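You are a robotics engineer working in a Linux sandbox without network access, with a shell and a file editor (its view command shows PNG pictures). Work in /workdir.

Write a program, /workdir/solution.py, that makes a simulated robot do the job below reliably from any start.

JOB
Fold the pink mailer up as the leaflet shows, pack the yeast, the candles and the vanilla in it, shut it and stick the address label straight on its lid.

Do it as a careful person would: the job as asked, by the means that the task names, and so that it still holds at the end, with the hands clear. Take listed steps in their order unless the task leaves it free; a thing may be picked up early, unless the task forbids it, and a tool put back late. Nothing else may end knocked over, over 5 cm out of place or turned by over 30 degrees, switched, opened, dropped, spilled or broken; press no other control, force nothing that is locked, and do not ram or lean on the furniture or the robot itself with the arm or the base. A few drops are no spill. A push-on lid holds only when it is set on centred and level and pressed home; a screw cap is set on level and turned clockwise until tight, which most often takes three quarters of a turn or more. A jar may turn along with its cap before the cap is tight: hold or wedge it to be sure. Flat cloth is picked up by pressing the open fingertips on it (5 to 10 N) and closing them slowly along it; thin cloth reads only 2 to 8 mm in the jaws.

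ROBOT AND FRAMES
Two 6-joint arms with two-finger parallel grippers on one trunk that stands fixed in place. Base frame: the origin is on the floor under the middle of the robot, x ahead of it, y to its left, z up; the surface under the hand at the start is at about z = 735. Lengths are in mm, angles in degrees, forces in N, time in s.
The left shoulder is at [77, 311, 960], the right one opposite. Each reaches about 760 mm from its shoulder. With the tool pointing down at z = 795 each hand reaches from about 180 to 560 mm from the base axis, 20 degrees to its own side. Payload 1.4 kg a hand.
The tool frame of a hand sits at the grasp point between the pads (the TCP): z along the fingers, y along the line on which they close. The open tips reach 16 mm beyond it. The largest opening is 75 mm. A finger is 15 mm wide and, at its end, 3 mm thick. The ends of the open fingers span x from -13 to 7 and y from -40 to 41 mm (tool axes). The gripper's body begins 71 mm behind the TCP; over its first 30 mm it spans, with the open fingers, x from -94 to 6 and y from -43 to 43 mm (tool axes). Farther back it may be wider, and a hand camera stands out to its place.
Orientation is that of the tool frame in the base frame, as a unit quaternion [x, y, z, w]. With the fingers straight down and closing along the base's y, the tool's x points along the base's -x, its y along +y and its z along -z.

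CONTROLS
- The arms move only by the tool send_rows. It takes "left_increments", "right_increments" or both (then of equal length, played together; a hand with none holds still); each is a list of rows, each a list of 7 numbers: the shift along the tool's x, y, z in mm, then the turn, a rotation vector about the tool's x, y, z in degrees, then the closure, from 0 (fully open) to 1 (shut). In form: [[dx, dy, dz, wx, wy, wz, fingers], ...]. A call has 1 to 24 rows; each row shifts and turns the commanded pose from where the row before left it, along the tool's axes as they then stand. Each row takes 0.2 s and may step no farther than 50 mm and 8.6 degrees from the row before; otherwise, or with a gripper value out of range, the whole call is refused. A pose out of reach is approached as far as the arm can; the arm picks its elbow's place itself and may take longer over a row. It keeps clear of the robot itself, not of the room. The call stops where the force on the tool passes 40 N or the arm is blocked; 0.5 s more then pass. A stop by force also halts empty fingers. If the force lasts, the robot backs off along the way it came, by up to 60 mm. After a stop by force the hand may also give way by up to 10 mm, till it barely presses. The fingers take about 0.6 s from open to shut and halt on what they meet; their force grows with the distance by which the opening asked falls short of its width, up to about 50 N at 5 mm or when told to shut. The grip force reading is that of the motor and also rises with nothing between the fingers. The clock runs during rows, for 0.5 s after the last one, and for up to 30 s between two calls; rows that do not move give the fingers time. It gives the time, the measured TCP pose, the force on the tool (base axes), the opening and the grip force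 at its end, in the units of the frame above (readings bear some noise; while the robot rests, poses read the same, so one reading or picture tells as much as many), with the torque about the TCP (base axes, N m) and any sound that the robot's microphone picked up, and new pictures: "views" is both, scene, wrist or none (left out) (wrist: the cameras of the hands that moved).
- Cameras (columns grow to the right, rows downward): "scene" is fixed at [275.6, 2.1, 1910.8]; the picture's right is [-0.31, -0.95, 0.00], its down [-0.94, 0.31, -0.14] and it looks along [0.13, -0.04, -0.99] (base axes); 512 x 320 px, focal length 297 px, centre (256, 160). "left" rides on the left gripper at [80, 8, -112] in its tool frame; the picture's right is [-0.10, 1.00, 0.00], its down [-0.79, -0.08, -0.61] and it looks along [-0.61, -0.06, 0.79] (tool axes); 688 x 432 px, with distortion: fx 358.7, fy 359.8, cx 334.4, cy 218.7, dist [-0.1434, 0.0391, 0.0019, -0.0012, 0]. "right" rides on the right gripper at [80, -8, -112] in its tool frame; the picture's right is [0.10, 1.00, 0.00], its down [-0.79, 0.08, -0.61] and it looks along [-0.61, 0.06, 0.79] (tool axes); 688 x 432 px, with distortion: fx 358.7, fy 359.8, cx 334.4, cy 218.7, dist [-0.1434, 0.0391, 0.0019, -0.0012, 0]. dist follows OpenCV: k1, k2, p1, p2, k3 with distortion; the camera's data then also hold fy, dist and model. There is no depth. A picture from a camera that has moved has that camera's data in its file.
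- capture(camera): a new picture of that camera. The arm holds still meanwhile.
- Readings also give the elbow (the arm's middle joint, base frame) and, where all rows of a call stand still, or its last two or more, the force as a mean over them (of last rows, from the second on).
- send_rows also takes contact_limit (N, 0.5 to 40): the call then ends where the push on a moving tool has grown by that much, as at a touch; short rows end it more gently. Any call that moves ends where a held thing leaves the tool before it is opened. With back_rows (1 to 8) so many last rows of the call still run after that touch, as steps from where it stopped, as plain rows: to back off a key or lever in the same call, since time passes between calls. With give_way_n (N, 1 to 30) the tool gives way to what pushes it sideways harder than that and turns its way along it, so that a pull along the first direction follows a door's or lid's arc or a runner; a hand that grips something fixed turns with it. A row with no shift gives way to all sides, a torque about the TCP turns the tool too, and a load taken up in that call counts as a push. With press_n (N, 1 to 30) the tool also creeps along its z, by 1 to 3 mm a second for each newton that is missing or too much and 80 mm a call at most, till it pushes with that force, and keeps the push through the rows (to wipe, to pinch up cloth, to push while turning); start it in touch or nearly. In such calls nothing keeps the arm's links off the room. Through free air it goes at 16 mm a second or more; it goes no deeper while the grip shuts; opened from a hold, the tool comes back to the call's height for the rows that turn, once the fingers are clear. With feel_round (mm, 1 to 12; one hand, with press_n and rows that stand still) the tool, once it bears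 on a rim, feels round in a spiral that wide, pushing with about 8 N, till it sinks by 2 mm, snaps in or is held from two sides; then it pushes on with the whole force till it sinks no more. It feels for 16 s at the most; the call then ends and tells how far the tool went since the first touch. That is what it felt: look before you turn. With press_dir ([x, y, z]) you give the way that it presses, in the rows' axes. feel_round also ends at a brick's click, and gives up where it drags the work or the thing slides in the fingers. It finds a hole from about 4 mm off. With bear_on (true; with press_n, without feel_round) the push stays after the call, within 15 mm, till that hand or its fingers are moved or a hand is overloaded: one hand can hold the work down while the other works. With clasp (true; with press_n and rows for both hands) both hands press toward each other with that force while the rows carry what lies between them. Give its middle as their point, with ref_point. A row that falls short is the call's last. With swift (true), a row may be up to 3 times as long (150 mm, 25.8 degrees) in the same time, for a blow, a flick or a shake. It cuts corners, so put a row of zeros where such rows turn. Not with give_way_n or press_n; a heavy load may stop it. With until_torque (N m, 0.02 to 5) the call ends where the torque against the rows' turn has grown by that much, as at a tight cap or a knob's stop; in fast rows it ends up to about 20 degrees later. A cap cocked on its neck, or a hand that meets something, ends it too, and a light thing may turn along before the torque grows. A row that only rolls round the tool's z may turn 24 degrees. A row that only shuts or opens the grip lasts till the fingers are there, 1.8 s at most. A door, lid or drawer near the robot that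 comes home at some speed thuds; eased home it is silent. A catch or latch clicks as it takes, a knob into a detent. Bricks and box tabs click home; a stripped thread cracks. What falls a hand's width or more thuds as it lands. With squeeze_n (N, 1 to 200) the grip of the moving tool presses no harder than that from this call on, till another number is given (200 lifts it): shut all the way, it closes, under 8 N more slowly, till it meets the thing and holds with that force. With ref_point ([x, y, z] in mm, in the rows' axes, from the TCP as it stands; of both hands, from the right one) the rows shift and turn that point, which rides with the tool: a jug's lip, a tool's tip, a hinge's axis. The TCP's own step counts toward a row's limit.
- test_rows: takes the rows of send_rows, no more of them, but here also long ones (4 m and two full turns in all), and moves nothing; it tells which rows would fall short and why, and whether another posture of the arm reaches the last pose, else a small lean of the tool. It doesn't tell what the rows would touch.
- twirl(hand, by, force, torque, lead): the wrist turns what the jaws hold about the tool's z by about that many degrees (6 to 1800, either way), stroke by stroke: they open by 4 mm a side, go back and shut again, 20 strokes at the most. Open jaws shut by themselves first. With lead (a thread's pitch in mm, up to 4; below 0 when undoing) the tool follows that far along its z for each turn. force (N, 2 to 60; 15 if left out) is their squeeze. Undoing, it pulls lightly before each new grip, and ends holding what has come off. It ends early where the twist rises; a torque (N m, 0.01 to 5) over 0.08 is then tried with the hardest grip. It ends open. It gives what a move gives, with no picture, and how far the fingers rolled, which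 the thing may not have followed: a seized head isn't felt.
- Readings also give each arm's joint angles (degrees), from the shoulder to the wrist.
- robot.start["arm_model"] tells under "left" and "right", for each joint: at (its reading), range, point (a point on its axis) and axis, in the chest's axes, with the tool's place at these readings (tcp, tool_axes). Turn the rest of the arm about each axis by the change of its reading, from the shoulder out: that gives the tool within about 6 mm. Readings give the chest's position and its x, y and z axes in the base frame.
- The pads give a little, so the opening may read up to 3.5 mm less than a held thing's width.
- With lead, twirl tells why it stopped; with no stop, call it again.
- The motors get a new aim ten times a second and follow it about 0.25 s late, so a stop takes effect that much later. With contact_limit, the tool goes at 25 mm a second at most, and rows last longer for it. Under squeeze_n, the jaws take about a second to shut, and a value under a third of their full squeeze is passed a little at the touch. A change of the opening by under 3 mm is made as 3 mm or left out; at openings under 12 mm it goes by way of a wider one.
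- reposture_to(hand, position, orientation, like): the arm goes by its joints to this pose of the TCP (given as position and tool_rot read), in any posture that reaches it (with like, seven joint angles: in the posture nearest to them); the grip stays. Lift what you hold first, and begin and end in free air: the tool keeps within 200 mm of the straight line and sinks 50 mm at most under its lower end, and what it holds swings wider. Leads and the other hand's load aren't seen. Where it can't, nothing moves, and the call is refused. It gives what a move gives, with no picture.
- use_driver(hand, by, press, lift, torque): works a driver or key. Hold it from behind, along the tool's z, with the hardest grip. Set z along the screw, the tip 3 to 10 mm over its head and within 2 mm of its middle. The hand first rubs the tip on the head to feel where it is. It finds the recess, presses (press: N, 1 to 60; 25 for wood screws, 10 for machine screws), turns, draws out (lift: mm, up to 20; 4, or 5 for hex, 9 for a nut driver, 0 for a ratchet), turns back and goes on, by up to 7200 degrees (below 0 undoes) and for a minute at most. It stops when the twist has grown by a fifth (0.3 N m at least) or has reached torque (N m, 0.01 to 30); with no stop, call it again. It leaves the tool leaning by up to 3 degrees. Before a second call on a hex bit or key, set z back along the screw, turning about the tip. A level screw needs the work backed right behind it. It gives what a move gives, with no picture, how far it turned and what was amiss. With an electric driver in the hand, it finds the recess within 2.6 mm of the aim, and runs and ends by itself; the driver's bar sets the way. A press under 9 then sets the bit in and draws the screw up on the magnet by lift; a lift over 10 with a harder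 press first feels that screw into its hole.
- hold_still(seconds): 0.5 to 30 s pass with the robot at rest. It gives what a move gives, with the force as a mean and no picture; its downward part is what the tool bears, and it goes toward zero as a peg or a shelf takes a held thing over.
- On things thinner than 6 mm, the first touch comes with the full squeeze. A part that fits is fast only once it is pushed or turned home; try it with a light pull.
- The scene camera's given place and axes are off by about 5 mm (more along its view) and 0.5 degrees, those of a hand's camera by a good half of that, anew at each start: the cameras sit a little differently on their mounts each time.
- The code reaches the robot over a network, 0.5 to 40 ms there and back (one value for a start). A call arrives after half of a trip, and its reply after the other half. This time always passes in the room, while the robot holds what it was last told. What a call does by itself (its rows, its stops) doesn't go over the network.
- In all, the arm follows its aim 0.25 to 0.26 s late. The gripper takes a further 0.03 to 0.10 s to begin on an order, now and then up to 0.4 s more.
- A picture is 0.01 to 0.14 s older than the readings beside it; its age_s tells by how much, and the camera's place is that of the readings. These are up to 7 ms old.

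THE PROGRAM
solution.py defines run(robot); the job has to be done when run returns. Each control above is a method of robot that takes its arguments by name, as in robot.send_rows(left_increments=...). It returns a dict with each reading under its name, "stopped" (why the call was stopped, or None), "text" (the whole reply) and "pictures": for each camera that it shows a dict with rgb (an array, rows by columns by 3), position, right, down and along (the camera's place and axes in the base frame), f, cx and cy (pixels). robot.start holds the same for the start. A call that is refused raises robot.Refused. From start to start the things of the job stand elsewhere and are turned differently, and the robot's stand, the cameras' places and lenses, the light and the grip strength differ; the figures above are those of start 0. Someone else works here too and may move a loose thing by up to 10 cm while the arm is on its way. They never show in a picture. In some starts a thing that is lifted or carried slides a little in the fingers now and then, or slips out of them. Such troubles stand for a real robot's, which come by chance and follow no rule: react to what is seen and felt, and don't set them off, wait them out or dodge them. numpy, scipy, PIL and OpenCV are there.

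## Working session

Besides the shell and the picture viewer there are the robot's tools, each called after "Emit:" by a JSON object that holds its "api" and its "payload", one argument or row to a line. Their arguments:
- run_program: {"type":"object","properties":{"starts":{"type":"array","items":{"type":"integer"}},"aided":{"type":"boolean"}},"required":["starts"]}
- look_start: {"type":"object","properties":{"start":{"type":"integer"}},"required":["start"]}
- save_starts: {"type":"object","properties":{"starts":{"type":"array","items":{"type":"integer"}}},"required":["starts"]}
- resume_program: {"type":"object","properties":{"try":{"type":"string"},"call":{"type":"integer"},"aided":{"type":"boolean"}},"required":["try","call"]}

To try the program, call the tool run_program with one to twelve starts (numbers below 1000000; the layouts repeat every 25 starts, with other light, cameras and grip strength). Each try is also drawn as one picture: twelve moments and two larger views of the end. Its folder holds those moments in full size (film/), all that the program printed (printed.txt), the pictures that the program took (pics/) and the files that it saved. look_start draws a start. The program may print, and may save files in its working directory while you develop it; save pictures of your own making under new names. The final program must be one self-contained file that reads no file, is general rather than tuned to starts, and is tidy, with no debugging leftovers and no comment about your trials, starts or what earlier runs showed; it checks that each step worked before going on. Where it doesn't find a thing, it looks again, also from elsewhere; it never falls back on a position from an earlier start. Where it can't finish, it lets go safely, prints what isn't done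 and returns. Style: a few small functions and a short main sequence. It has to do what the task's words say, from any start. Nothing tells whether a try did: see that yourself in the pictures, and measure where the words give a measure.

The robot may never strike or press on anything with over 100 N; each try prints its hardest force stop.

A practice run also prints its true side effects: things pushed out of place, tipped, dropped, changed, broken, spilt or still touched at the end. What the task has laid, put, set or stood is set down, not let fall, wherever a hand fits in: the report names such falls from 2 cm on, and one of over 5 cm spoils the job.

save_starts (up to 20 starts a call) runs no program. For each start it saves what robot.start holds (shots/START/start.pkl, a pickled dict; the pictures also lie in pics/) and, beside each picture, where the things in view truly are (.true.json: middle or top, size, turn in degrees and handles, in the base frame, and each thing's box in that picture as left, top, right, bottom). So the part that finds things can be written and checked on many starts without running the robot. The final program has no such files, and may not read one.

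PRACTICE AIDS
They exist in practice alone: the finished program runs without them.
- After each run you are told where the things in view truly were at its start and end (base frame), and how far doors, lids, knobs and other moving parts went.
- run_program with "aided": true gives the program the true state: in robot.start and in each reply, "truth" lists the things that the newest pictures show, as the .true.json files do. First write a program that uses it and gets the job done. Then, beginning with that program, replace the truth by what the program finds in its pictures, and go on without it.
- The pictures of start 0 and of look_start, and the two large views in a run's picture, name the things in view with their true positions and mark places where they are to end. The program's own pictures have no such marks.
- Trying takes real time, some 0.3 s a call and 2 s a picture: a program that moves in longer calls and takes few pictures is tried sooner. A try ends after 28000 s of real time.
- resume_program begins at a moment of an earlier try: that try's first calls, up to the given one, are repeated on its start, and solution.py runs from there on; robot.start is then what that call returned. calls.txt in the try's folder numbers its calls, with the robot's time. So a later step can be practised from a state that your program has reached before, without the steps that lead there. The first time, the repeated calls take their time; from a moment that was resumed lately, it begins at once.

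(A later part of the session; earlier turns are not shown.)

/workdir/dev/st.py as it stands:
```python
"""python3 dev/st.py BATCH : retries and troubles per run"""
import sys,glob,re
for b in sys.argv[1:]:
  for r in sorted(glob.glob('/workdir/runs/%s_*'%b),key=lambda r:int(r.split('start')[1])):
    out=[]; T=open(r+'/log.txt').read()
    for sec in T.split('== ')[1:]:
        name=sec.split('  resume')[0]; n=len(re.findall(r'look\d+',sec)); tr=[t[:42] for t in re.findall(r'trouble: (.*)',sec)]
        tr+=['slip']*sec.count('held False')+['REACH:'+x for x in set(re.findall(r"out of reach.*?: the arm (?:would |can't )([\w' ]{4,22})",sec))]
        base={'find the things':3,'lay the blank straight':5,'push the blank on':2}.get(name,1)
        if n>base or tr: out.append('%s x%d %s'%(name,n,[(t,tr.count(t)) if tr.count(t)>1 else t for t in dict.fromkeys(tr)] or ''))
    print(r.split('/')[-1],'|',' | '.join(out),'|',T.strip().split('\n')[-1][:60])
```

```bash
cd /workdir && python3 dev/st.py 090
```

```text
090_start30 | shut the lid x6 [('the lid did not follow the fingers', 5), 'the right hand fell short', "REACH:meet the robot's body"] | FAILED shut the lid #906 the fold stays at 19 degrees ['step
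090_start31 | lift the lid x2 ['the back wall slipped out of the fingers', 'slip'] | turn the box x2  | END t=1498 M469,-44 y22 t0
090_start33 | lift the lid x2 ['the back wall slipped out of the fingers', 'slip'] | turn the box x2  | END t=1464 M469,-12 y25 t0
090_start34 | pack the cartons x3  | fold the right wing x5 ['the right hand does not reach [601. -74. 8', 'the right hand does not reach [594. -80. 8', 'the right hand does not reach [587. -85. 8', 'the right hand does not reach [580. -89. 8'] | turn the box x2  | END t=1585 M451,-25 y23 t0
090_start36 | lift the lid x2 ['the back wall slipped out of the fingers', 'slip'] | turn the box x2  | END t=1483 M459,43 y23 t0
090_start40 | lift the lid x2 ['the back wall slipped out of the fingers', 'slip'] | lock the right wall x1 ['stopped in row 3 (right hand): the force o'] | turn the box x2  | END t=1519 M448,-26 y25 t0
090_start41 | pack the cartons x2  | FAILED fold the left wing #807 the mailer is not to be seen 
090_start43 | lift the lid x6 [('the back wall slipped out of the fingers', 6), ('slip', 6)] | FAILED lift the lid #393 the fold stays at 0 degrees ['step'
090_start44 | turn the box x2  | END t=1457 M467,-27 y24 t0
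090_start46 | lift the lid x6 [('the back wall slipped out of the fingers', 5), ('slip', 5)] | FAILED fold the left wing #892 the mailer is not to be seen 
090_start47 | raise the back wall x3  | pack the cartons x2  | turn the box x2  | END t=1545 M473,-23 y23 t0
090_start48 | lift the lid x2 ['the back wall slipped out of the fingers', 'slip'] | lock the right wall x1 ['stopped in row 3 (right hand): the force o'] | turn the box x2  | FAILED stick on the label #927 the left hand came down on so
```

```bash
cd /workdir && cat src/a_core.py
```

```text
import math
import re
from collections import namedtuple
from contextlib import contextmanager
from functools import lru_cache

import cv2
import numpy as np
from scipy.ndimage import map_coordinates
from scipy.spatial.distance import cdist
from scipy.spatial.transform import Rotation

TABLE = 735.0
CARD = 3.0
X, Y, Z = np.eye(3)
JOINTS = [0, 1, 3, 4, 5, 6]
TIP = np.array([2.0, 0.0, 16.0])  # between the fingertips, from the TCP
CAMERA = np.array([82.0, 0.0, -132.0])  # the middle of a hand's camera, from TIP
ADRIFT = 32  # rows that fall short by more than this in all end a move

# Where the fingertips are, the tool's axes, and the force that the tips exert.
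Pose = namedtuple("Pose", "p R f", defaults=[np.zeros(3)])


class Failed(Exception):
    """A step that could not be done."""


@contextmanager
def tolerating():
    """Let a move fail, where a look at the result follows anyway."""
    try:
        yield
    except Failed as trouble:
        print("trouble:", trouble)


def first(items):
    """The first of these that is not None, if any."""
    return next(filter(None, items), None)


def vec(*v):
    return np.array(v, float)


def norm(v):
    return float(np.linalg.norm(v))


def unit(v):
    return np.asarray(v, float) / norm(v)


def without(v, directions):
    return v - sum(d * (v @ d) for d in directions)


def rot(v):
    return cv2.Rodrigues(np.asarray(v, float))[0]


def rotvec(R):
    return Rotation.from_matrix(R).as_rotvec()


def turn(axis, degrees):
    return rot(unit(axis) * math.radians(degrees))


def wrap(angle, full=360):
    return (angle + full / 2) % full - full / 2


def frame(z, x):
    """Tool axes with the fingers along z and the camera's side toward x."""
    z = unit(z)
    x = unit(np.asarray(x, float) - z * np.dot(z, x))
    return np.stack([x, np.cross(z, x), z], 1)


DOWN = frame(-Z, -X)


def between(a, b, step, swing, least=1):
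    """Poses from a (left out) to b, at most step mm and swing degrees apart."""
    w = rotvec(b.R @ a.R.T)
    n = math.ceil(max(least, norm(b.p - a.p) / step, math.degrees(norm(w)) / swing, norm(b.f - a.f) / 2.5))
    return [Pose(a.p + (b.p - a.p) * s, rot(w * s) @ a.R, a.f + (b.f - a.f) * s) for s in np.arange(1, n + 1) / n]


class Arm:
    """One arm: its kinematics, its calibration and what it was last told."""

    SAG = vec(0, 0.08, 0.0, 0.7, 0.7, 1.5)  # unread give, degrees per N m of weight
    GIVE = np.degrees(1e-3 / vec(80, 80, 80, 10, 10, 10))  # the motors' give, degrees per N mm
    HOME = vec(20, 20, 100, 40, 80, 0)
    BAND = vec(0.26, 0.82, 0.55, 0.58, 0.52, 0.42)  # by how much friction holds each joint back

    def __init__(self, name, start):
        model, chest = start["arm_model"][name], vec(*start["chest position"])
        self.name, self.side = name, 1 if name == "left" else -1
        self.q0 = vec(*model["at"])[JOINTS]
        self.limits = np.array(model["range"])[JOINTS]
        self.limits[2, 0] = 13  # where the elbow is straight
        self.points = np.array(model["point"])[JOINTS] + chest
        self.axes = [unit(model["axis"][j]) for j in JOINTS]
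        self.tool = Rotation.from_matrix(np.array(model["tool_axes"]).T).as_matrix()
        self.tip = vec(*model["tcp"]) + chest + self.tool @ TIP
        self.cal = np.zeros(15)  # joint offsets, base shift, camera shift, camera turn
        self.grip, self.busy = 0.0, False
        self.point = np.zeros(3)  # the point of the hand that poses refer to, from TIP
        self.read(start)
        self.rebase()
        picture = start["pictures"][name]
        p, R, _ = self.reading
        axes = np.stack([picture[k] for k in ("right", "down", "along")], 1)
        self.mount = R.T @ (picture["position"] - p), R.T @ axes

    def read(self, reply):
        key = self.name + "_"
        self.q = vec(*reply[key + "joint angles"])[JOINTS]
        R = Rotation.from_quat(reply[key + "tool_rot"]).as_matrix()
        self.reading = Pose(vec(*reply[key + "position"]) + R @ TIP, R)
        self.force = vec(*reply[key + "wrist_force"])
        self.width = reply[key + "gripper_width"]

    def use(self, point=(0, 0, 0)):
        """Let poses and pushes refer to this point of the hand."""
        self.point = vec(*point)

    def rebase(self):
        """After a stop the command restarts from where the hand is."""
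        self.sent, self.q_aim, self.push = self.tcp(self.q), self.q, np.zeros(3)
        self.bias, self.lag = np.zeros(6), np.zeros(6)
        self.adrift = 0.0  # by how much rows have fallen short since

    def realign(self):
        """Estimate the command of a free hand anew."""
        held_back = self.BAND * self.lag
        self.rebase()
        self.sent = self.tcp(self.q + held_back)

    def sync(self, *held):
        """Make up from now on for the hand's present miss, except along the directions in which it is held."""
        p, R, points, axes = self.chain(self.q)
        J = np.hstack([np.cross(axes, p + R @ self.point - points), axes]).T
        miss = J @ (self.q_aim - self.q)
        miss = np.linalg.solve(J, np.r_[without(miss[:3], held), miss[3:]])
        self.bias += miss
        self.q_aim = self.q_aim - miss

    def chain(self, q):
        R, t, points, axes = np.eye(3), np.zeros(3), [], []
        for axis, point, angle in zip(self.axes, self.points, np.radians(q - self.q0)):
            points.append(R @ point + t)
            axes.append(R @ axis)
            R = R @ rot(axis * angle)
            t = points[-1] - R @ point
        return R @ self.tip + t, R @ self.tool, np.array(points), np.array(axes)

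    def sag(self, q, push=np.zeros(3)):
        """How far the links give, unread, under their weight and the tips' push."""
        p, R, points, axes = self.chain(q)
        centres = np.vstack([(points[1:4] + points[2:5]) / 2, points[5], p + R @ vec(-37, 0, -111)])
        moments = np.cumsum((centres * vec(1.2, 0.9, 0.4, 0.35, 0.7)[:, None])[::-1], 0)[::-1]
        levers = moments - points[1:] * vec(3.55, 2.35, 1.45, 1.05, 0.7)[:, None]
        weight = 9.81 * vec(0, *(axes[1:, 1] * levers[:, 0] - axes[1:, 0] * levers[:, 1]))
        return self.SAG * 1e-3 * (weight - np.cross(axes, p + R @ self.point - points) @ push)

    def true_pose(self, q, cal=None, sag=None):
        cal = self.cal if cal is None else cal
        p, R = self.chain(q + cal[:6] + (self.sag(q, self.push) if sag is None else sag))[:2]
        return Pose(p + cal[6:9], R)

    @property
    def pose(self):
        p, R, _ = self.true_pose(self.q)
        return Pose(p + R @ self.point + self.reading.p - self.chain(self.q)[0], R)

    @property
    def aim(self):
        p, R, _ = self.true_pose(self.q_aim)
        return Pose(p + R @ self.point, R, self.push)

    def solve(self, pose, q):
        """Joint readings that truly put the tool at pose, and by how much they miss it. At a joint's end the tool's lean gives way."""
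        low, high = self.limits.T + [[3], [-3]]
        for i in range(40):
            if i < 3 or i % 4 == 0:
                offset = self.cal[:6] + self.sag(q, pose.f)
            p, R, points, axes = self.chain(q + offset)
            p = p + R @ self.point
            free = np.ones(6, bool)
            for lever in (200, 15):
                miss = np.r_[pose.p - self.cal[6:9] - p, lever * rotvec(pose.R @ R.T)]
                J = np.hstack([np.cross(axes, p - points), lever * axes]).T * free
                step = np.degrees(np.linalg.solve(J.T @ J + 10 * np.eye(6), J.T @ miss))
                free = np.where(step < 0, q > low, q < high)
                if free.all() or i < 12:
                    break
            if norm(miss) < 0.1 or abs(step).max() < 0.003:
                break
            q = np.clip(q + step * min(1, 25 / abs(step).max()), low, high)
        return q, norm(miss)

    def posture(self, pose):
        return self.solve(pose, self.HOME * vec(self.side, 1, 1, 1, 1, 1))

    def room(self, pose):
        """How many degrees the joints keep from their limits at pose."""
        q, miss = self.posture(pose)
        return abs(q - self.limits.T).min() * (miss < 1)

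    def reaches(self, pose):
        """Whether the arm gets there with some room in its joints, and with fingers, camera and wrist clear of the trunk."""
        tip = pose.p - pose.R @ self.point - self.cal[6:9]
        parts = [(tip + pose.R @ spot, size) for spot, size in (((0, 0, 0), 45), (CAMERA, 20), ((-46, 0, -245), 35))]
        return all(p[0] - size > 165 or abs(p[1]) > 460 for p, size in parts) and self.room(pose) > 7

    def command(self, pose):
        q, miss = self.solve(pose, self.q_aim)
        if miss > 3:
            raise Failed(f"the {self.name} hand does not reach {pose.p.round()}")
        return self.steer(q, pose.f)

    def steer(self, q, push=np.zeros(3)):
        """What to tell the arm so that its joints come to q, with friction and the push made up for."""
        self.lag = np.clip(self.lag + (q - self.q_aim) / 0.08, -1, 1)
        self.q_aim, self.push = q, push
        p, R, points, axes = self.chain(q)
        give = self.GIVE * (np.cross(axes, p + R @ self.point - points) @ push)
        q = q + self.bias + self.BAND * self.lag + give
        return self.tcp(np.clip(q, self.limits[:, 0] + 0.5, self.limits[:, 1] - 0.5))

    def tcp(self, q):
        p, R = self.chain(q)[:2]
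        return Pose(p - R @ TIP, R)

    def row(self, target):
        """The row that takes the command on to target."""
        (p, R, _), self.sent = self.sent, target
        return [*np.r_[R.T @ (target.p - p), np.degrees(rotvec(R.T @ target.R))].round(5).tolist(), self.grip]


class Bot:
    """Both arms, moved in true base coordinates."""

    def __init__(self, robot):
        self.robot, self.last, self.clicks = robot, robot.start, 0
        self.left, self.right = self.arms = Arm("left", robot.start), Arm("right", robot.start)

    @property
    def origin(self):
        """Where the robot stands, in the frame in which the scene camera sees things."""
        return (self.left.cal[6:9] + self.right.cal[6:9]) / 2

    def note(self, reply):
        self.last = reply
        self.clicks += sum(line.count("click") for line in reply["text"].split("\n") if line.startswith("heard"))
        for arm in self.arms:
            arm.read(reply)
            for line in re.findall(arm.name + " hand out of reach.*", reply["text"]):
                short = re.findall(r"short by ([\d.]+) mm and ([\d.]+)", line) or [(10, 0)]
                arm.adrift += 1 + max(float(mm) + 3 * float(degrees) for mm, degrees in short) + ADRIFT * ("would meet" in line)

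    def send(self, targets, **options):
        """Send lists of commands, one for each arm and all of one length. A grip that merely shifts does not end it."""
        count, done = len(next(iter(targets.values()))), 0
        for _ in range(count + 5):
            rows, index = {arm.name + "_increments": [] for arm in targets}, []
            for i in range(done, count):
                n = max(len(between(arm.sent, steps[i], 49, 8.5)) for arm, steps in targets.items())
                if len(index) + n > 24:
                    break
                index += [i] * n
                for arm, steps in targets.items():
                    rows[arm.name + "_increments"] += map(arm.row, between(arm.sent, steps[i], 49, 8.5, n))
            self.note(self.robot.send_rows(**rows, **options))
            stop, done = self.last["stopped"], index[-1] + 1
            if stop:
                if "held thing left" not in stop:
                    break
                done = index[int(re.search(r"row (\d+)", stop)[1]) - 1]
                targets = {arm: targets.get(arm, [arm.sent] * count) for arm in self.arms}
                for arm in self.arms:
                    arm.sent = arm.tcp(arm.q)
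            if done == count or any(arm.adrift > ADRIFT for arm in targets):
                return
        for arm in self.arms:
            arm.rebase()
            arm.busy |= arm in targets
        raise Failed(stop)

    def play(self, paths, **options):
        """Take each hand through its list of poses."""
        before = {arm: (arm.q_aim, arm.push) for arm in paths}
        try:
            targets = {arm: [arm.command(pose) for pose in poses] for arm, poses in paths.items()}
        except Failed:
            for arm in paths:
                arm.q_aim, arm.push = before[arm]
            raise
        for arm in paths:
            arm.busy = True
        self.send(targets, **options)
        for arm in paths:
            if arm.adrift > ADRIFT:
                arm.rebase()
                arm.adrift = 1
                raise Failed(f"the {arm.name} hand fell short")

    def path(self, arm, poses, step):
        out, at = [], arm.aim
        for pose in poses:
            out += between(at, pose, step, min(6.0, step))
            at = pose
        return out

    def go(self, arm, *poses, step=35, grip=None, **options):
        if grip is not None:
            arm.grip = grip
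        self.play({arm: self.path(arm, poses, step)}, **options)

    def travel(self, arm, pose, grip=None):
        """Take a raised hand to pose by turning its joints evenly, never dipping on the way."""
        goal, miss = arm.posture(pose)
        if miss > 3:
            raise Failed(f"the {arm.name} hand does not reach {pose.p.round()}")
        if grip is not None:
            arm.grip = grip
        arm.bias *= 0
        for _ in range(3):
            if arm.adrift:
                arm.realign()
            start, steps = arm.aim.p, []
            n = math.ceil(max(0.1, abs(goal - arm.q_aim).max() / 6, norm(pose.p - start) / 38))
            for q, floor in zip(np.linspace(arm.q_aim, goal, n + 1)[1:], np.linspace(start[2], pose.p[2], n + 1)[1:]):
                p, R, _ = arm.true_pose(q)
                p = p + R @ arm.point
                raised, miss = arm.solve(Pose(vec(p[0], p[1], max(p[2], floor)), R), q)
                steps.append(raised if miss < 1 else q)
            self.send({arm: [arm.steer(q) for q in steps]})
            if not arm.adrift:
                return

    def land(self, arm, pose, back=12 * Z):
        """Bring a free hand exactly to pose, coming from pose + back."""
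        near = Pose(pose.p + back, pose.R)
        for allowed in (14, 8, 5):
            self.play({arm: self.path(arm, [near], 35) + between(near, pose, 14, 6)})
            miss = arm.pose.p - pose.p
            if miss @ unit(back) > allowed:
                raise Failed(f"the {arm.name} hand came down on something")
            arm.sync()
            if norm(miss) < 1.5:
                break

    def follow(self, arm, *poses, step=8):
        """Go through poses one by one, making up for the load met on the way."""
        for pose in poses:
            self.go(arm, pose, step=step)
            arm.sync()

    def jaws(self, arm, opening, rows=3, **options):
        arm.grip = 1 - opening / 75
        self.send({arm: [arm.sent] * rows}, **options)

    def wait(self, seconds):
        self.note(self.robot.hold_still(seconds=seconds))


def hand(camera, ahead=0, outward=0):
    """Tool axes: fingers down with the camera at that bearing, then the wrist leant so many degrees toward x and y."""
    return rot(np.radians([-outward, ahead, 0])) @ frame(-Z, turn(Z, camera) @ X)


class Place:
    """A frame on the table; with side -1 its y is mirrored, so that one recipe serves both sides."""

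    def __init__(self, x, y, heading, side=1):
        self.origin, self.heading, self.side = vec(x, y, TABLE), heading, side
        self.axes = turn(Z, heading) * vec(1, side, 1)

    def toward(self, arm):
        return Place(*self.origin[:2], self.heading, arm.side)

    def world(self, p):
        return self.origin + np.asarray(p, float) @ self.axes.T

    def local(self, p):
        return (p - self.origin) @ self.axes

    def __call__(self, p, R, f=(0, 0, 0)):
        return Pose(self.world(p), self.axes @ R * vec(1, self.side, 1), self.axes @ f)
```

```bash
cd /workdir && cat src/f_lid.py src/g_label.py src/h_main.py src/i_run.py
```

```text
UPRIGHT = {"back": 90}


def bend_flap(bot, arm, box):
    """Grip the tuck flap by its corner and turn it forward while the lid leans back."""
    side = box.toward(arm)

    def at(flap, lid, out=0, pull=0):
        R, t = lift({**UPRIGHT, "lid": lid, "flap": flap}, "flap")
        along = turn(Z, 245) @ X
        return side(R @ (vec(286, 58, CARD / 2) - out * along) + t, R @ frame(along, -X), pull * turn(Y, -lid) @ X)

    arm.use()
    bot.travel(arm, at(0, 0, 70), grip=0.2)
    bot.land(arm, at(0, 0), at(0, 0, 25).p - at(0, 0).p)
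    bot.jaws(arm, 0, rows=6, squeeze_n=25)
    show(bot, arm, side, 'gripped')
    for flap in (30, 60, 90, 110, 122):
        bot.follow(arm, at(flap, -0.36 * flap, pull=3))
        show(bot, arm, side, 'flap %d' % flap)
    bot.wait(3)
    arm.bias *= 0
    bot.go(arm, at(96, -24), step=8)
    bot.jaws(arm, 30, squeeze_n=200)
    bot.go(arm, at(96, -24, 60), step=15)
    show(bot, arm, side, 'flap left')
    bot.go(arm, Pose(arm.aim.p + 90 * side.axes[:, 1], arm.aim.R))
    rise(bot, arm)


def fold_wing(bot, arm, box):
    """Push a wing round with one finger, then squeeze it toward the lid."""
    side = box.toward(arm)
    folds = {**UPRIGHT, "lid": -9}
    lid, t = lift(folds, "lid")

    def at(angle, opening, push=0, out=0):
        R, t = lift({**folds, ("wing", 1): angle}, ("wing", 1))
        tool = hand(258, np.interp(angle, (0, 110), (-8, 5)), 44)
        across = tool[:, 1] * np.sign(tool[0, 1])
        return side(R @ vec(178, 130 + out, -3) + t + across * opening / 2, tool, push * R[:, 2])

    arm.use()
    bot.travel(arm, at(-22, 62, out=60), grip=1 - 62 / 75)
    arm.sync()
    for angle, push in ((-22, 0), (0, 1), (25, 3), (50, 3), (75, 3), (95, 3), (115, 3), (135, 3)):
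        bot.follow(arm, at(angle, 62, push))
        show(bot, arm, side, 'wing %d' % angle, at(angle, 62, push))
    shut = side(lid @ vec(178, 40, 8) + t, hand(261, 6, 44))
    arm.bias *= 0.5
    bot.go(arm, shut, step=5, grip=1 - 24 / 75, squeeze_n=25)
    bot.wait(3)
    show(bot, arm, side, 'pinched')
    arm.bias *= 0
    bot.go(arm, at(110, 62), step=8, grip=1 - 62 / 75, squeeze_n=200)
    bot.go(arm, Pose(arm.aim.p + side.axes @ vec(0, 90, 20), arm.aim.R), step=15)
    show(bot, arm, side, 'wing left')
    rise(bot, arm)


def shut_lid(bot, arm, box, start):
    """Straddle the lid's front edge, so that one finger tucks the flap in while the other brings the lid down."""
    side = box.toward(arm)

    def move(lid, tip, finger, opening, push):
        tool = turn(Y, np.interp(lid, (-15, 5, 25, 64, 72, 90), (14, 20, 0, -28, -12, -8))) @ hand(90, 0, np.interp(lid, (5, 45, 64), (65, 45, 36)))
        across = tool[:, 1] * np.sign(tool[0, 1])
        if opening is None:
            R, t = lift({**UPRIGHT, "lid": lid}, "lid")
            opening = (t - tip) @ R[:, 2] / (across @ R[:, 2])
        return side(tip - finger * across * opening / 2, tool, push), 1 - opening / 75

    def on_flap(lid, flap, opening=None):
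        R, t = lift({**UPRIGHT, "lid": lid, "flap": flap}, "flap")
        push = (flap - 60) / 18 * R[:, 2] if opening else vec(np.interp(lid, (10, 45), (-1, 0)), 0, np.interp(lid, (20, 64), (-3, -2.5)))
        return move(lid, R @ vec(289, 25, 0) + t, -1, opening, push)

    def on_lid(lid, opening, push):
        R, t = lift({**UPRIGHT, "lid": lid}, "lid")
        return move(lid, R @ vec(208, 25, 0) + t, 1, opening, push * R[:, 2])

    def follow(*steps):
        for pose, grip in steps:
            bot.go(arm, pose, step=6, grip=grip, squeeze_n=15)
            show(bot, arm, side, 'w %.0f' % (75 - 75 * grip), pose)
            if not -11 < (pose.p - arm.pose.p) @ pose.f / max(0.1, norm(pose.f)) < 14:
                raise Failed("the lid did not follow the fingers")
            arm.sync(side.axes[:, 1])

    if start < 62:
        caging = ((0, 60, 70), (10, 76, 60), (17, 90, 53), (21, 102, 44))
        steps = [on_flap(min(start + give, max(start, 45)), flap, opening) for give, flap, opening in caging]
        steps += [on_flap(lid, np.interp(lid, (22, 55), (108, 117))) for lid in (22, 34, 45, 55, 64) if lid > min(start + 24, 50)]
        steps += [on_lid(70, 62, 3), on_lid(78, 75, 4), on_lid(86, 75, 5)]
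    else:  # the flap is in already
        steps = [on_lid(start - 3, 75, 0), on_lid((start + 86) / 2, 75, 4), on_lid(86, 75, 5)]
    arm.use((4, 0, 0))
    (p, R, _), grip = steps[0]
    bot.travel(arm, Pose(p + side.axes @ vec(0, 80, max(30, TABLE + 190 - p[2])), R), grip)
    bot.go(arm, Pose(p + 25 * Z, R))
    arm.sync()
    follow(*steps)
    for push in (8, 16):
        bot.go(arm, on_lid(92, 75, push)[0], step=4)
        show(bot, arm, side, 'push %d' % push)
    bot.wait(5)
    rise(bot, arm)
    show(bot, arm, side, 'left')


DABBING = hand(170, -5, 35)


def pinch_axes(arm, label):
    """The hand's axes at the label: fingers along it, or as little askew as the arm needs."""
    choices = [turn(Z, skew) @ hand(90, -45, 0) for skew in (0, 8, 16, 24, -8, -16)]
    return max(choices, key=lambda R: min(14, *(arm.room(label((-55, 0, z), R)) for z in (75, 130))))


def peeled(place, R, length, height):
    """The hand's pose when that much of the label hangs free between the fingertips and a surface."""
    return place((-28 + 0.29 * length, 0, height + 0.71 * length), R)


def take_label(bot, arm, label, R):
    """Pinch the label's free end and peel it off the feeder."""
    arm.use()
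    bot.travel(arm, label((-55, 0, 130), R), grip=1 - 30 / 75)
    bot.go(arm, label((-55, 0, 75), R))
    arm.sync()
    bot.follow(arm, *[peeled(label, R, 0, 75)] * 2)
    lab(bot, arm, label, 'at')
    bot.jaws(arm, 0, rows=6, squeeze_n=30)
    lab(bot, arm, label, 'shut')
    bot.go(arm, peeled(label, R, 50, 75), step=5)
    lab(bot, arm, label, 'peel')
    bot.go(arm, peeled(label, R, 110, 75), step=5)
    lab(bot, arm, label, 'peeled')


def label_state(box):
    """Where the leaflet shows the label on the lid."""
    return np.r_[box.place.world(-21 * Y)[:2], box.state[2]]


def aim_label(bot, arm, helper, box, R):
    """Shift and turn the label over the lid till the helper's camera shows it square over its place; gives the hand's frame for it."""
    aim = label_state(box)
    for _ in range(3):
        bot.follow(arm, *[peeled(Place(*aim), R, 105, 72)] * 2)
        lab(bot, arm, Place(*label_state(box)), 'over')
        postures = (hand(255, 0, 40), hand(235, 0, 35), hand(205, -10, 25))
        view = first(see_from(bot, helper, Place(*aim).world((25, 0, 100)), posture, (300, 280)) for posture in postures)
        if not (view and locate(box, [view], ())):
            break
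        label, wanted = HangingLabel(), label_state(box)
        if not spot(view, label, wanted[:2], 25, wanted[2] + vec(-8, 0, 8), (10, 10, 8, 3, 3, 5)):
            break
        off = np.clip(wanted - label.state[:3], -10, 10)
        print('hanging', off, label.state[3:])
        aim += off
        if norm(off / (3, 3, 1)) < 1.5:
            break
    keep(bot, 'held', box)
    return Place(*aim)


def stick_label(bot, arm, helper, aim, spot, R):
    """Lay the label on the lid from its far end, have the helper pin it there, and draw the fingers off it."""
    bot.follow(arm, peeled(aim, R, 100, 72), peeled(aim, R, 82, 72))
    bot.go(arm, peeled(aim, R, 18, 72), step=5)
    lab(bot, arm, spot, 'laid')
    helper.use()
    bot.travel(helper, spot((28, 0, 150), DABBING), grip=1)
    bot.land(helper, spot((28, 0, 90), DABBING))
    bot.go(helper, spot((28, 0, 72), DABBING), spot((28, 0, 72), DABBING, -8 * Z), step=5)
    lab(bot, helper, spot, 'pinned')
    bot.jaws(arm, 20, squeeze_n=200)
    p, R, _ = arm.aim
    bot.go(arm, Pose(p + spot.axes @ vec(-50, 0, 15), R), step=5)
    rise(bot, arm)
    lab(bot, arm, spot, 'off')


def dab(bot, arm, spot):
    """Press the label down along its length with closed fingers."""
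    R = DABBING
    arm.bias *= 0
    for x in (36, 18, 7, -4, -15, -26, -37):
        top = vec(x, 0, 72)
        bot.go(arm, Pose(arm.pose.p + 8 * Z, arm.aim.R), spot(top + 8 * Z, R), spot(top, R), spot(top, R, -9 * Z), step=5)
    rise(bot, arm)
    lab(bot, arm, spot, 'dabbed')


def crease_side(bot, arm, helper, box, attempt):
    crease(bot, arm, box.place, (9, 174), (0, 1), 67, hand(180, -15, 0), 42, attempt)
    box["inner", arm.side] = 21


def lift_back(bot, arm, helper, box, attempt):
    """Raise the back wall and lid part way, which leaves room to push the mailer on from the robot."""
    if box["back"] < 13:
        if not crease(bot, arm, box.place, (65.5, 116), (1, 0), 65.5, hand(90, 0, 0), 52, attempt):
            raise Failed("the back wall slipped out of the fingers")
    hold(bot, helper, box.place, (5, 10, CARD), hand(90, -20, 15))
    stroke(bot, arm, box.place, "back", {}, 10, 90, 40 * Y)
    bot.wait(2)
    relax(bot, arm, box.place, "back", {}, 90, vec(0, 60, 20))
    box["back"] = 41


def crease_front(bot, arm, helper, box, attempt):
    crease(bot, arm, box.place, (-61.5, 60), (-1, 0), 69, hand(90, 0, 18), 41, attempt)
    box["front"] = 20


def raise_front(bot, arm, helper, box, attempt):
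    top = 147 if box["front"] < 70 else 152
    hold(bot, helper, box.place, (32, 30, CARD), hand(90, 0, 35))
    stroke(bot, arm, box.place, "front", {}, max(12, box["front"] - 12), top, -20 * X)
    bot.wait(5)
    relax(bot, arm, box.place, "front", {}, top, vec(-15, 0, 20))
    box["front"], box["front ear", LEFT], box["front ear", RIGHT] = 86, -14, -14


def raise_back(bot, arm, helper, box, attempt):
    hold(bot, helper, box.place, (-5, 150, CARD), hand(180, 0, 40))
    stroke(bot, arm, box.place, "back", {}, box["back"] - 8, 136, 40 * Y)
    bot.wait(5)
    relax(bot, arm, box.place, "back", {}, 136, vec(0, 60, 20))
    box["back"] = 76


def turn_back_ear(bot, arm, helper, box, attempt):
    hold(bot, helper, box.place, (0, 22, CARD), hand(90, 0, 30), height=170)
    stroke(bot, arm, box.place, "back ear", {"back": 69}, -15, 157 + attempt, vec(5, 45, 35))
    bot.wait(4)
    relax(bot, arm, box.place, "back ear", {"back": 69}, 157, vec(0, 30, 40))
    box["back"], box["back ear", arm.side] = 66, 89


def turn_front_ear(bot, arm, helper, box, attempt):
    ear = box["front ear", arm.side]
    hold(bot, helper, box.place, (0, 135, CARD), hand(90, 0, 35), force=15)
    turn_ear(bot, arm, box.place, ear if ear > 45 else 0, attempt > 0 and ear <= 45)
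    box["front ear", arm.side] = 89


def lock_side(bot, arm, helper, box, attempt):
    if box["outer", helper.side] > 85:
        clamp(bot, helper, box.place, (-15, 95, 50), hand(180, -29, 0))
    else:
        anchor(bot, helper, box.place, box["back"])
    outer, inner = box["outer", arm.side], box["top", arm.side] + box["inner", arm.side]
    box["outer", arm.side], box["top", arm.side], box["inner", arm.side] = 90, 30, 90
    fold_side(bot, arm, box.place, outer, inner)
    for name in ("front ear", "back ear", "outer", "top", "inner"):
        box[name, arm.side] = 90
    box["front"] = box["back"] = 90


def clamp_front(bot, arm, box):
    clamp(bot, arm, box.place, (-61.5, 45, 46), hand(90, 0, 48))


def turn_flap(bot, arm, helper, box, attempt):
    clamp_front(bot, helper, box)
    bend_flap(bot, arm, box.place)
    box["flap"], box["lid"] = 66, -9


def turn_wing(bot, arm, helper, box, attempt):
    clamp_front(bot, helper, box)
    fold_wing(bot, arm, box.place)
    box["wing", arm.side] = 90


def shut(bot, arm, helper, box, attempt):
    shut_lid(bot, arm, box.place, box["lid"])
    box["lid"], box["flap"] = 91, 88


def folding(action, side, panel, least=None, also=()):
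    """A step in which the hand on one side repeats an action till a look shows the panel bent by at least that angle.

    With no angle given, the action itself tells whether it has worked.
    """

    def step(bot, table):
        box = table.box
        for attempt in range(6):
            if max(box["outer", LEFT], box["outer", RIGHT]) < 10 and not at_station(table, 1.5):
                bring_to_station(bot, table)
            arm, helper = bot.arms[::side or (LEFT if box.state[1] > bot.origin[1] else RIGHT)]
            sure = False
            with tolerating():
                action(bot, arm, helper, box, attempt)
                sure = not least
            let_go(bot, arm)
            let_go(bot, helper)
            expected = box[panel]
            look(bot, box, [] if sure else [panel, *also])
            if sure or least and box[panel] >= least - 0.6 * attempt:
                if expected > 80:
                    box[panel] = expected
                return
        raise Failed(f"the fold stays at {box[panel]:.0f} degrees")

    return step


def settle(bot, table):
    bring_to_station(bot, table)
    calibrate(bot, table.box)


def push_on(bot, table):
    table.station[0] = bot.origin[0] + 408
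    bring_to_station(bot, table)


def swing(bot, table):
    """Turn the shut box so that the label hand can meet it square."""
    table.station = vec(bot.origin[0] + 455, table.station[1] + 15, 24)
    bring_to_station(bot, table, 2.5)


def fetch_label(bot, table):
    """Bring the label over the box with the right hand; gives that hand's axes in the label's frame."""
    label, arm = table.label, bot.right
    for _ in range(4):
        view = first(see_from(bot, arm, label.place.world(75 * Z), label.place(Z, hand(90, lean, 0)).R, (250,)) for lean in (-45, -30, -15, 0))
        if not spot(view, label, label.state[:2], 40, label.state[2] + np.arange(-20, 21, 10)):
            find(bot, table, label)
        cart(bot, label, 'label')
        R = pinch_axes(arm, label.place)
        print('skew', np.degrees(rotvec(R @ hand(90, -45, 0).T)))
        with tolerating():
            take_label(bot, arm, label.place, R)
            bot.travel(arm, peeled(Place(*label_state(table.box)), R, 125, 72))
            if not spot(see(bot), label, label.state[:2], 15, label.state[2:]):
                return R
        let_go(bot, arm)
    raise Failed("the label did not come off the feeder")


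def label_box(bot, table):
    box, (left, right) = table.box, bot.arms
    R = fetch_label(bot, table)
    stick_label(bot, right, left, aim_label(bot, right, left, box, R), Place(*label_state(box)), R)
    lookout(bot, right, box)
    dab(bot, left, Place(*label_state(box)))
    look(bot, box)
    for arm in bot.arms:
        withdraw(bot, arm)
    stuck, wanted = Block("pale", 85, 60, 71, 71), label_state(box)
    seen = spot(see(bot), stuck, wanted[:2], 25, wanted[2] + vec(-12, 0, 12))
    cart(bot, stuck, 'stuck')
    if not seen or abs(stuck.state[2] - wanted[2]) > 6:
        raise Failed("the label does not show straight on the lid")


LEFT, RIGHT, NEARER = 1, -1, 0
STEPS = {
    "find the things": survey,
    "move the cartons aside": clear_station,
    "lay the blank straight": settle,
    "crease the left wall": folding(crease_side, LEFT, ("inner", LEFT), 14),
    "crease the right wall": folding(crease_side, RIGHT, ("inner", RIGHT), 14),
    "lift the lid": folding(lift_back, NEARER, "back", 30),
    "push the blank on": push_on,
    "crease the front wall": folding(crease_front, NEARER, "front", 14),
    "raise the front wall": folding(raise_front, NEARER, "front", 76),
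    "raise the back wall": folding(raise_back, NEARER, "back", 69),
    "turn in the left back ear": folding(turn_back_ear, LEFT, ("back ear", LEFT), 70),
    "turn in the right back ear": folding(turn_back_ear, RIGHT, ("back ear", RIGHT), 70),
    "turn in the left front ear": folding(turn_front_ear, LEFT, ("front ear", LEFT), 60),
    "turn in the right front ear": folding(turn_front_ear, RIGHT, ("front ear", RIGHT), 60),
    "lock the left wall": folding(lock_side, LEFT, ("outer", LEFT), also=[("inner", LEFT)]),
    "lock the right wall": folding(lock_side, RIGHT, ("outer", RIGHT), also=[("inner", RIGHT)]),
    "pack the cartons": pack,
    "bend the flap": folding(turn_flap, LEFT, "flap", 42),
    "fold the left wing": folding(turn_wing, LEFT, ("wing", LEFT), 76),
    "fold the right wing": folding(turn_wing, RIGHT, ("wing", RIGHT), 76),
    "shut the lid": folding(shut, NEARER, "lid", 85, ["flap"]),
    "turn the box": swing,
    "stick on the label": label_box,
}


def run(robot):
    bot, table = Bot(robot), Table()
    for done, step in enumerate(STEPS.values()):
        try:
            step(bot, table)
        except (Failed, robot.Refused) as trouble:
            print(f"Stopped: {trouble}. Not done: {', '.join(list(STEPS)[done:])}.")
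            break
    else:
        print("The mailer is folded, packed, shut and labelled.")
    for action in (let_go, withdraw):
        for arm in bot.arms:
            with tolerating():
                action(bot, arm)
```

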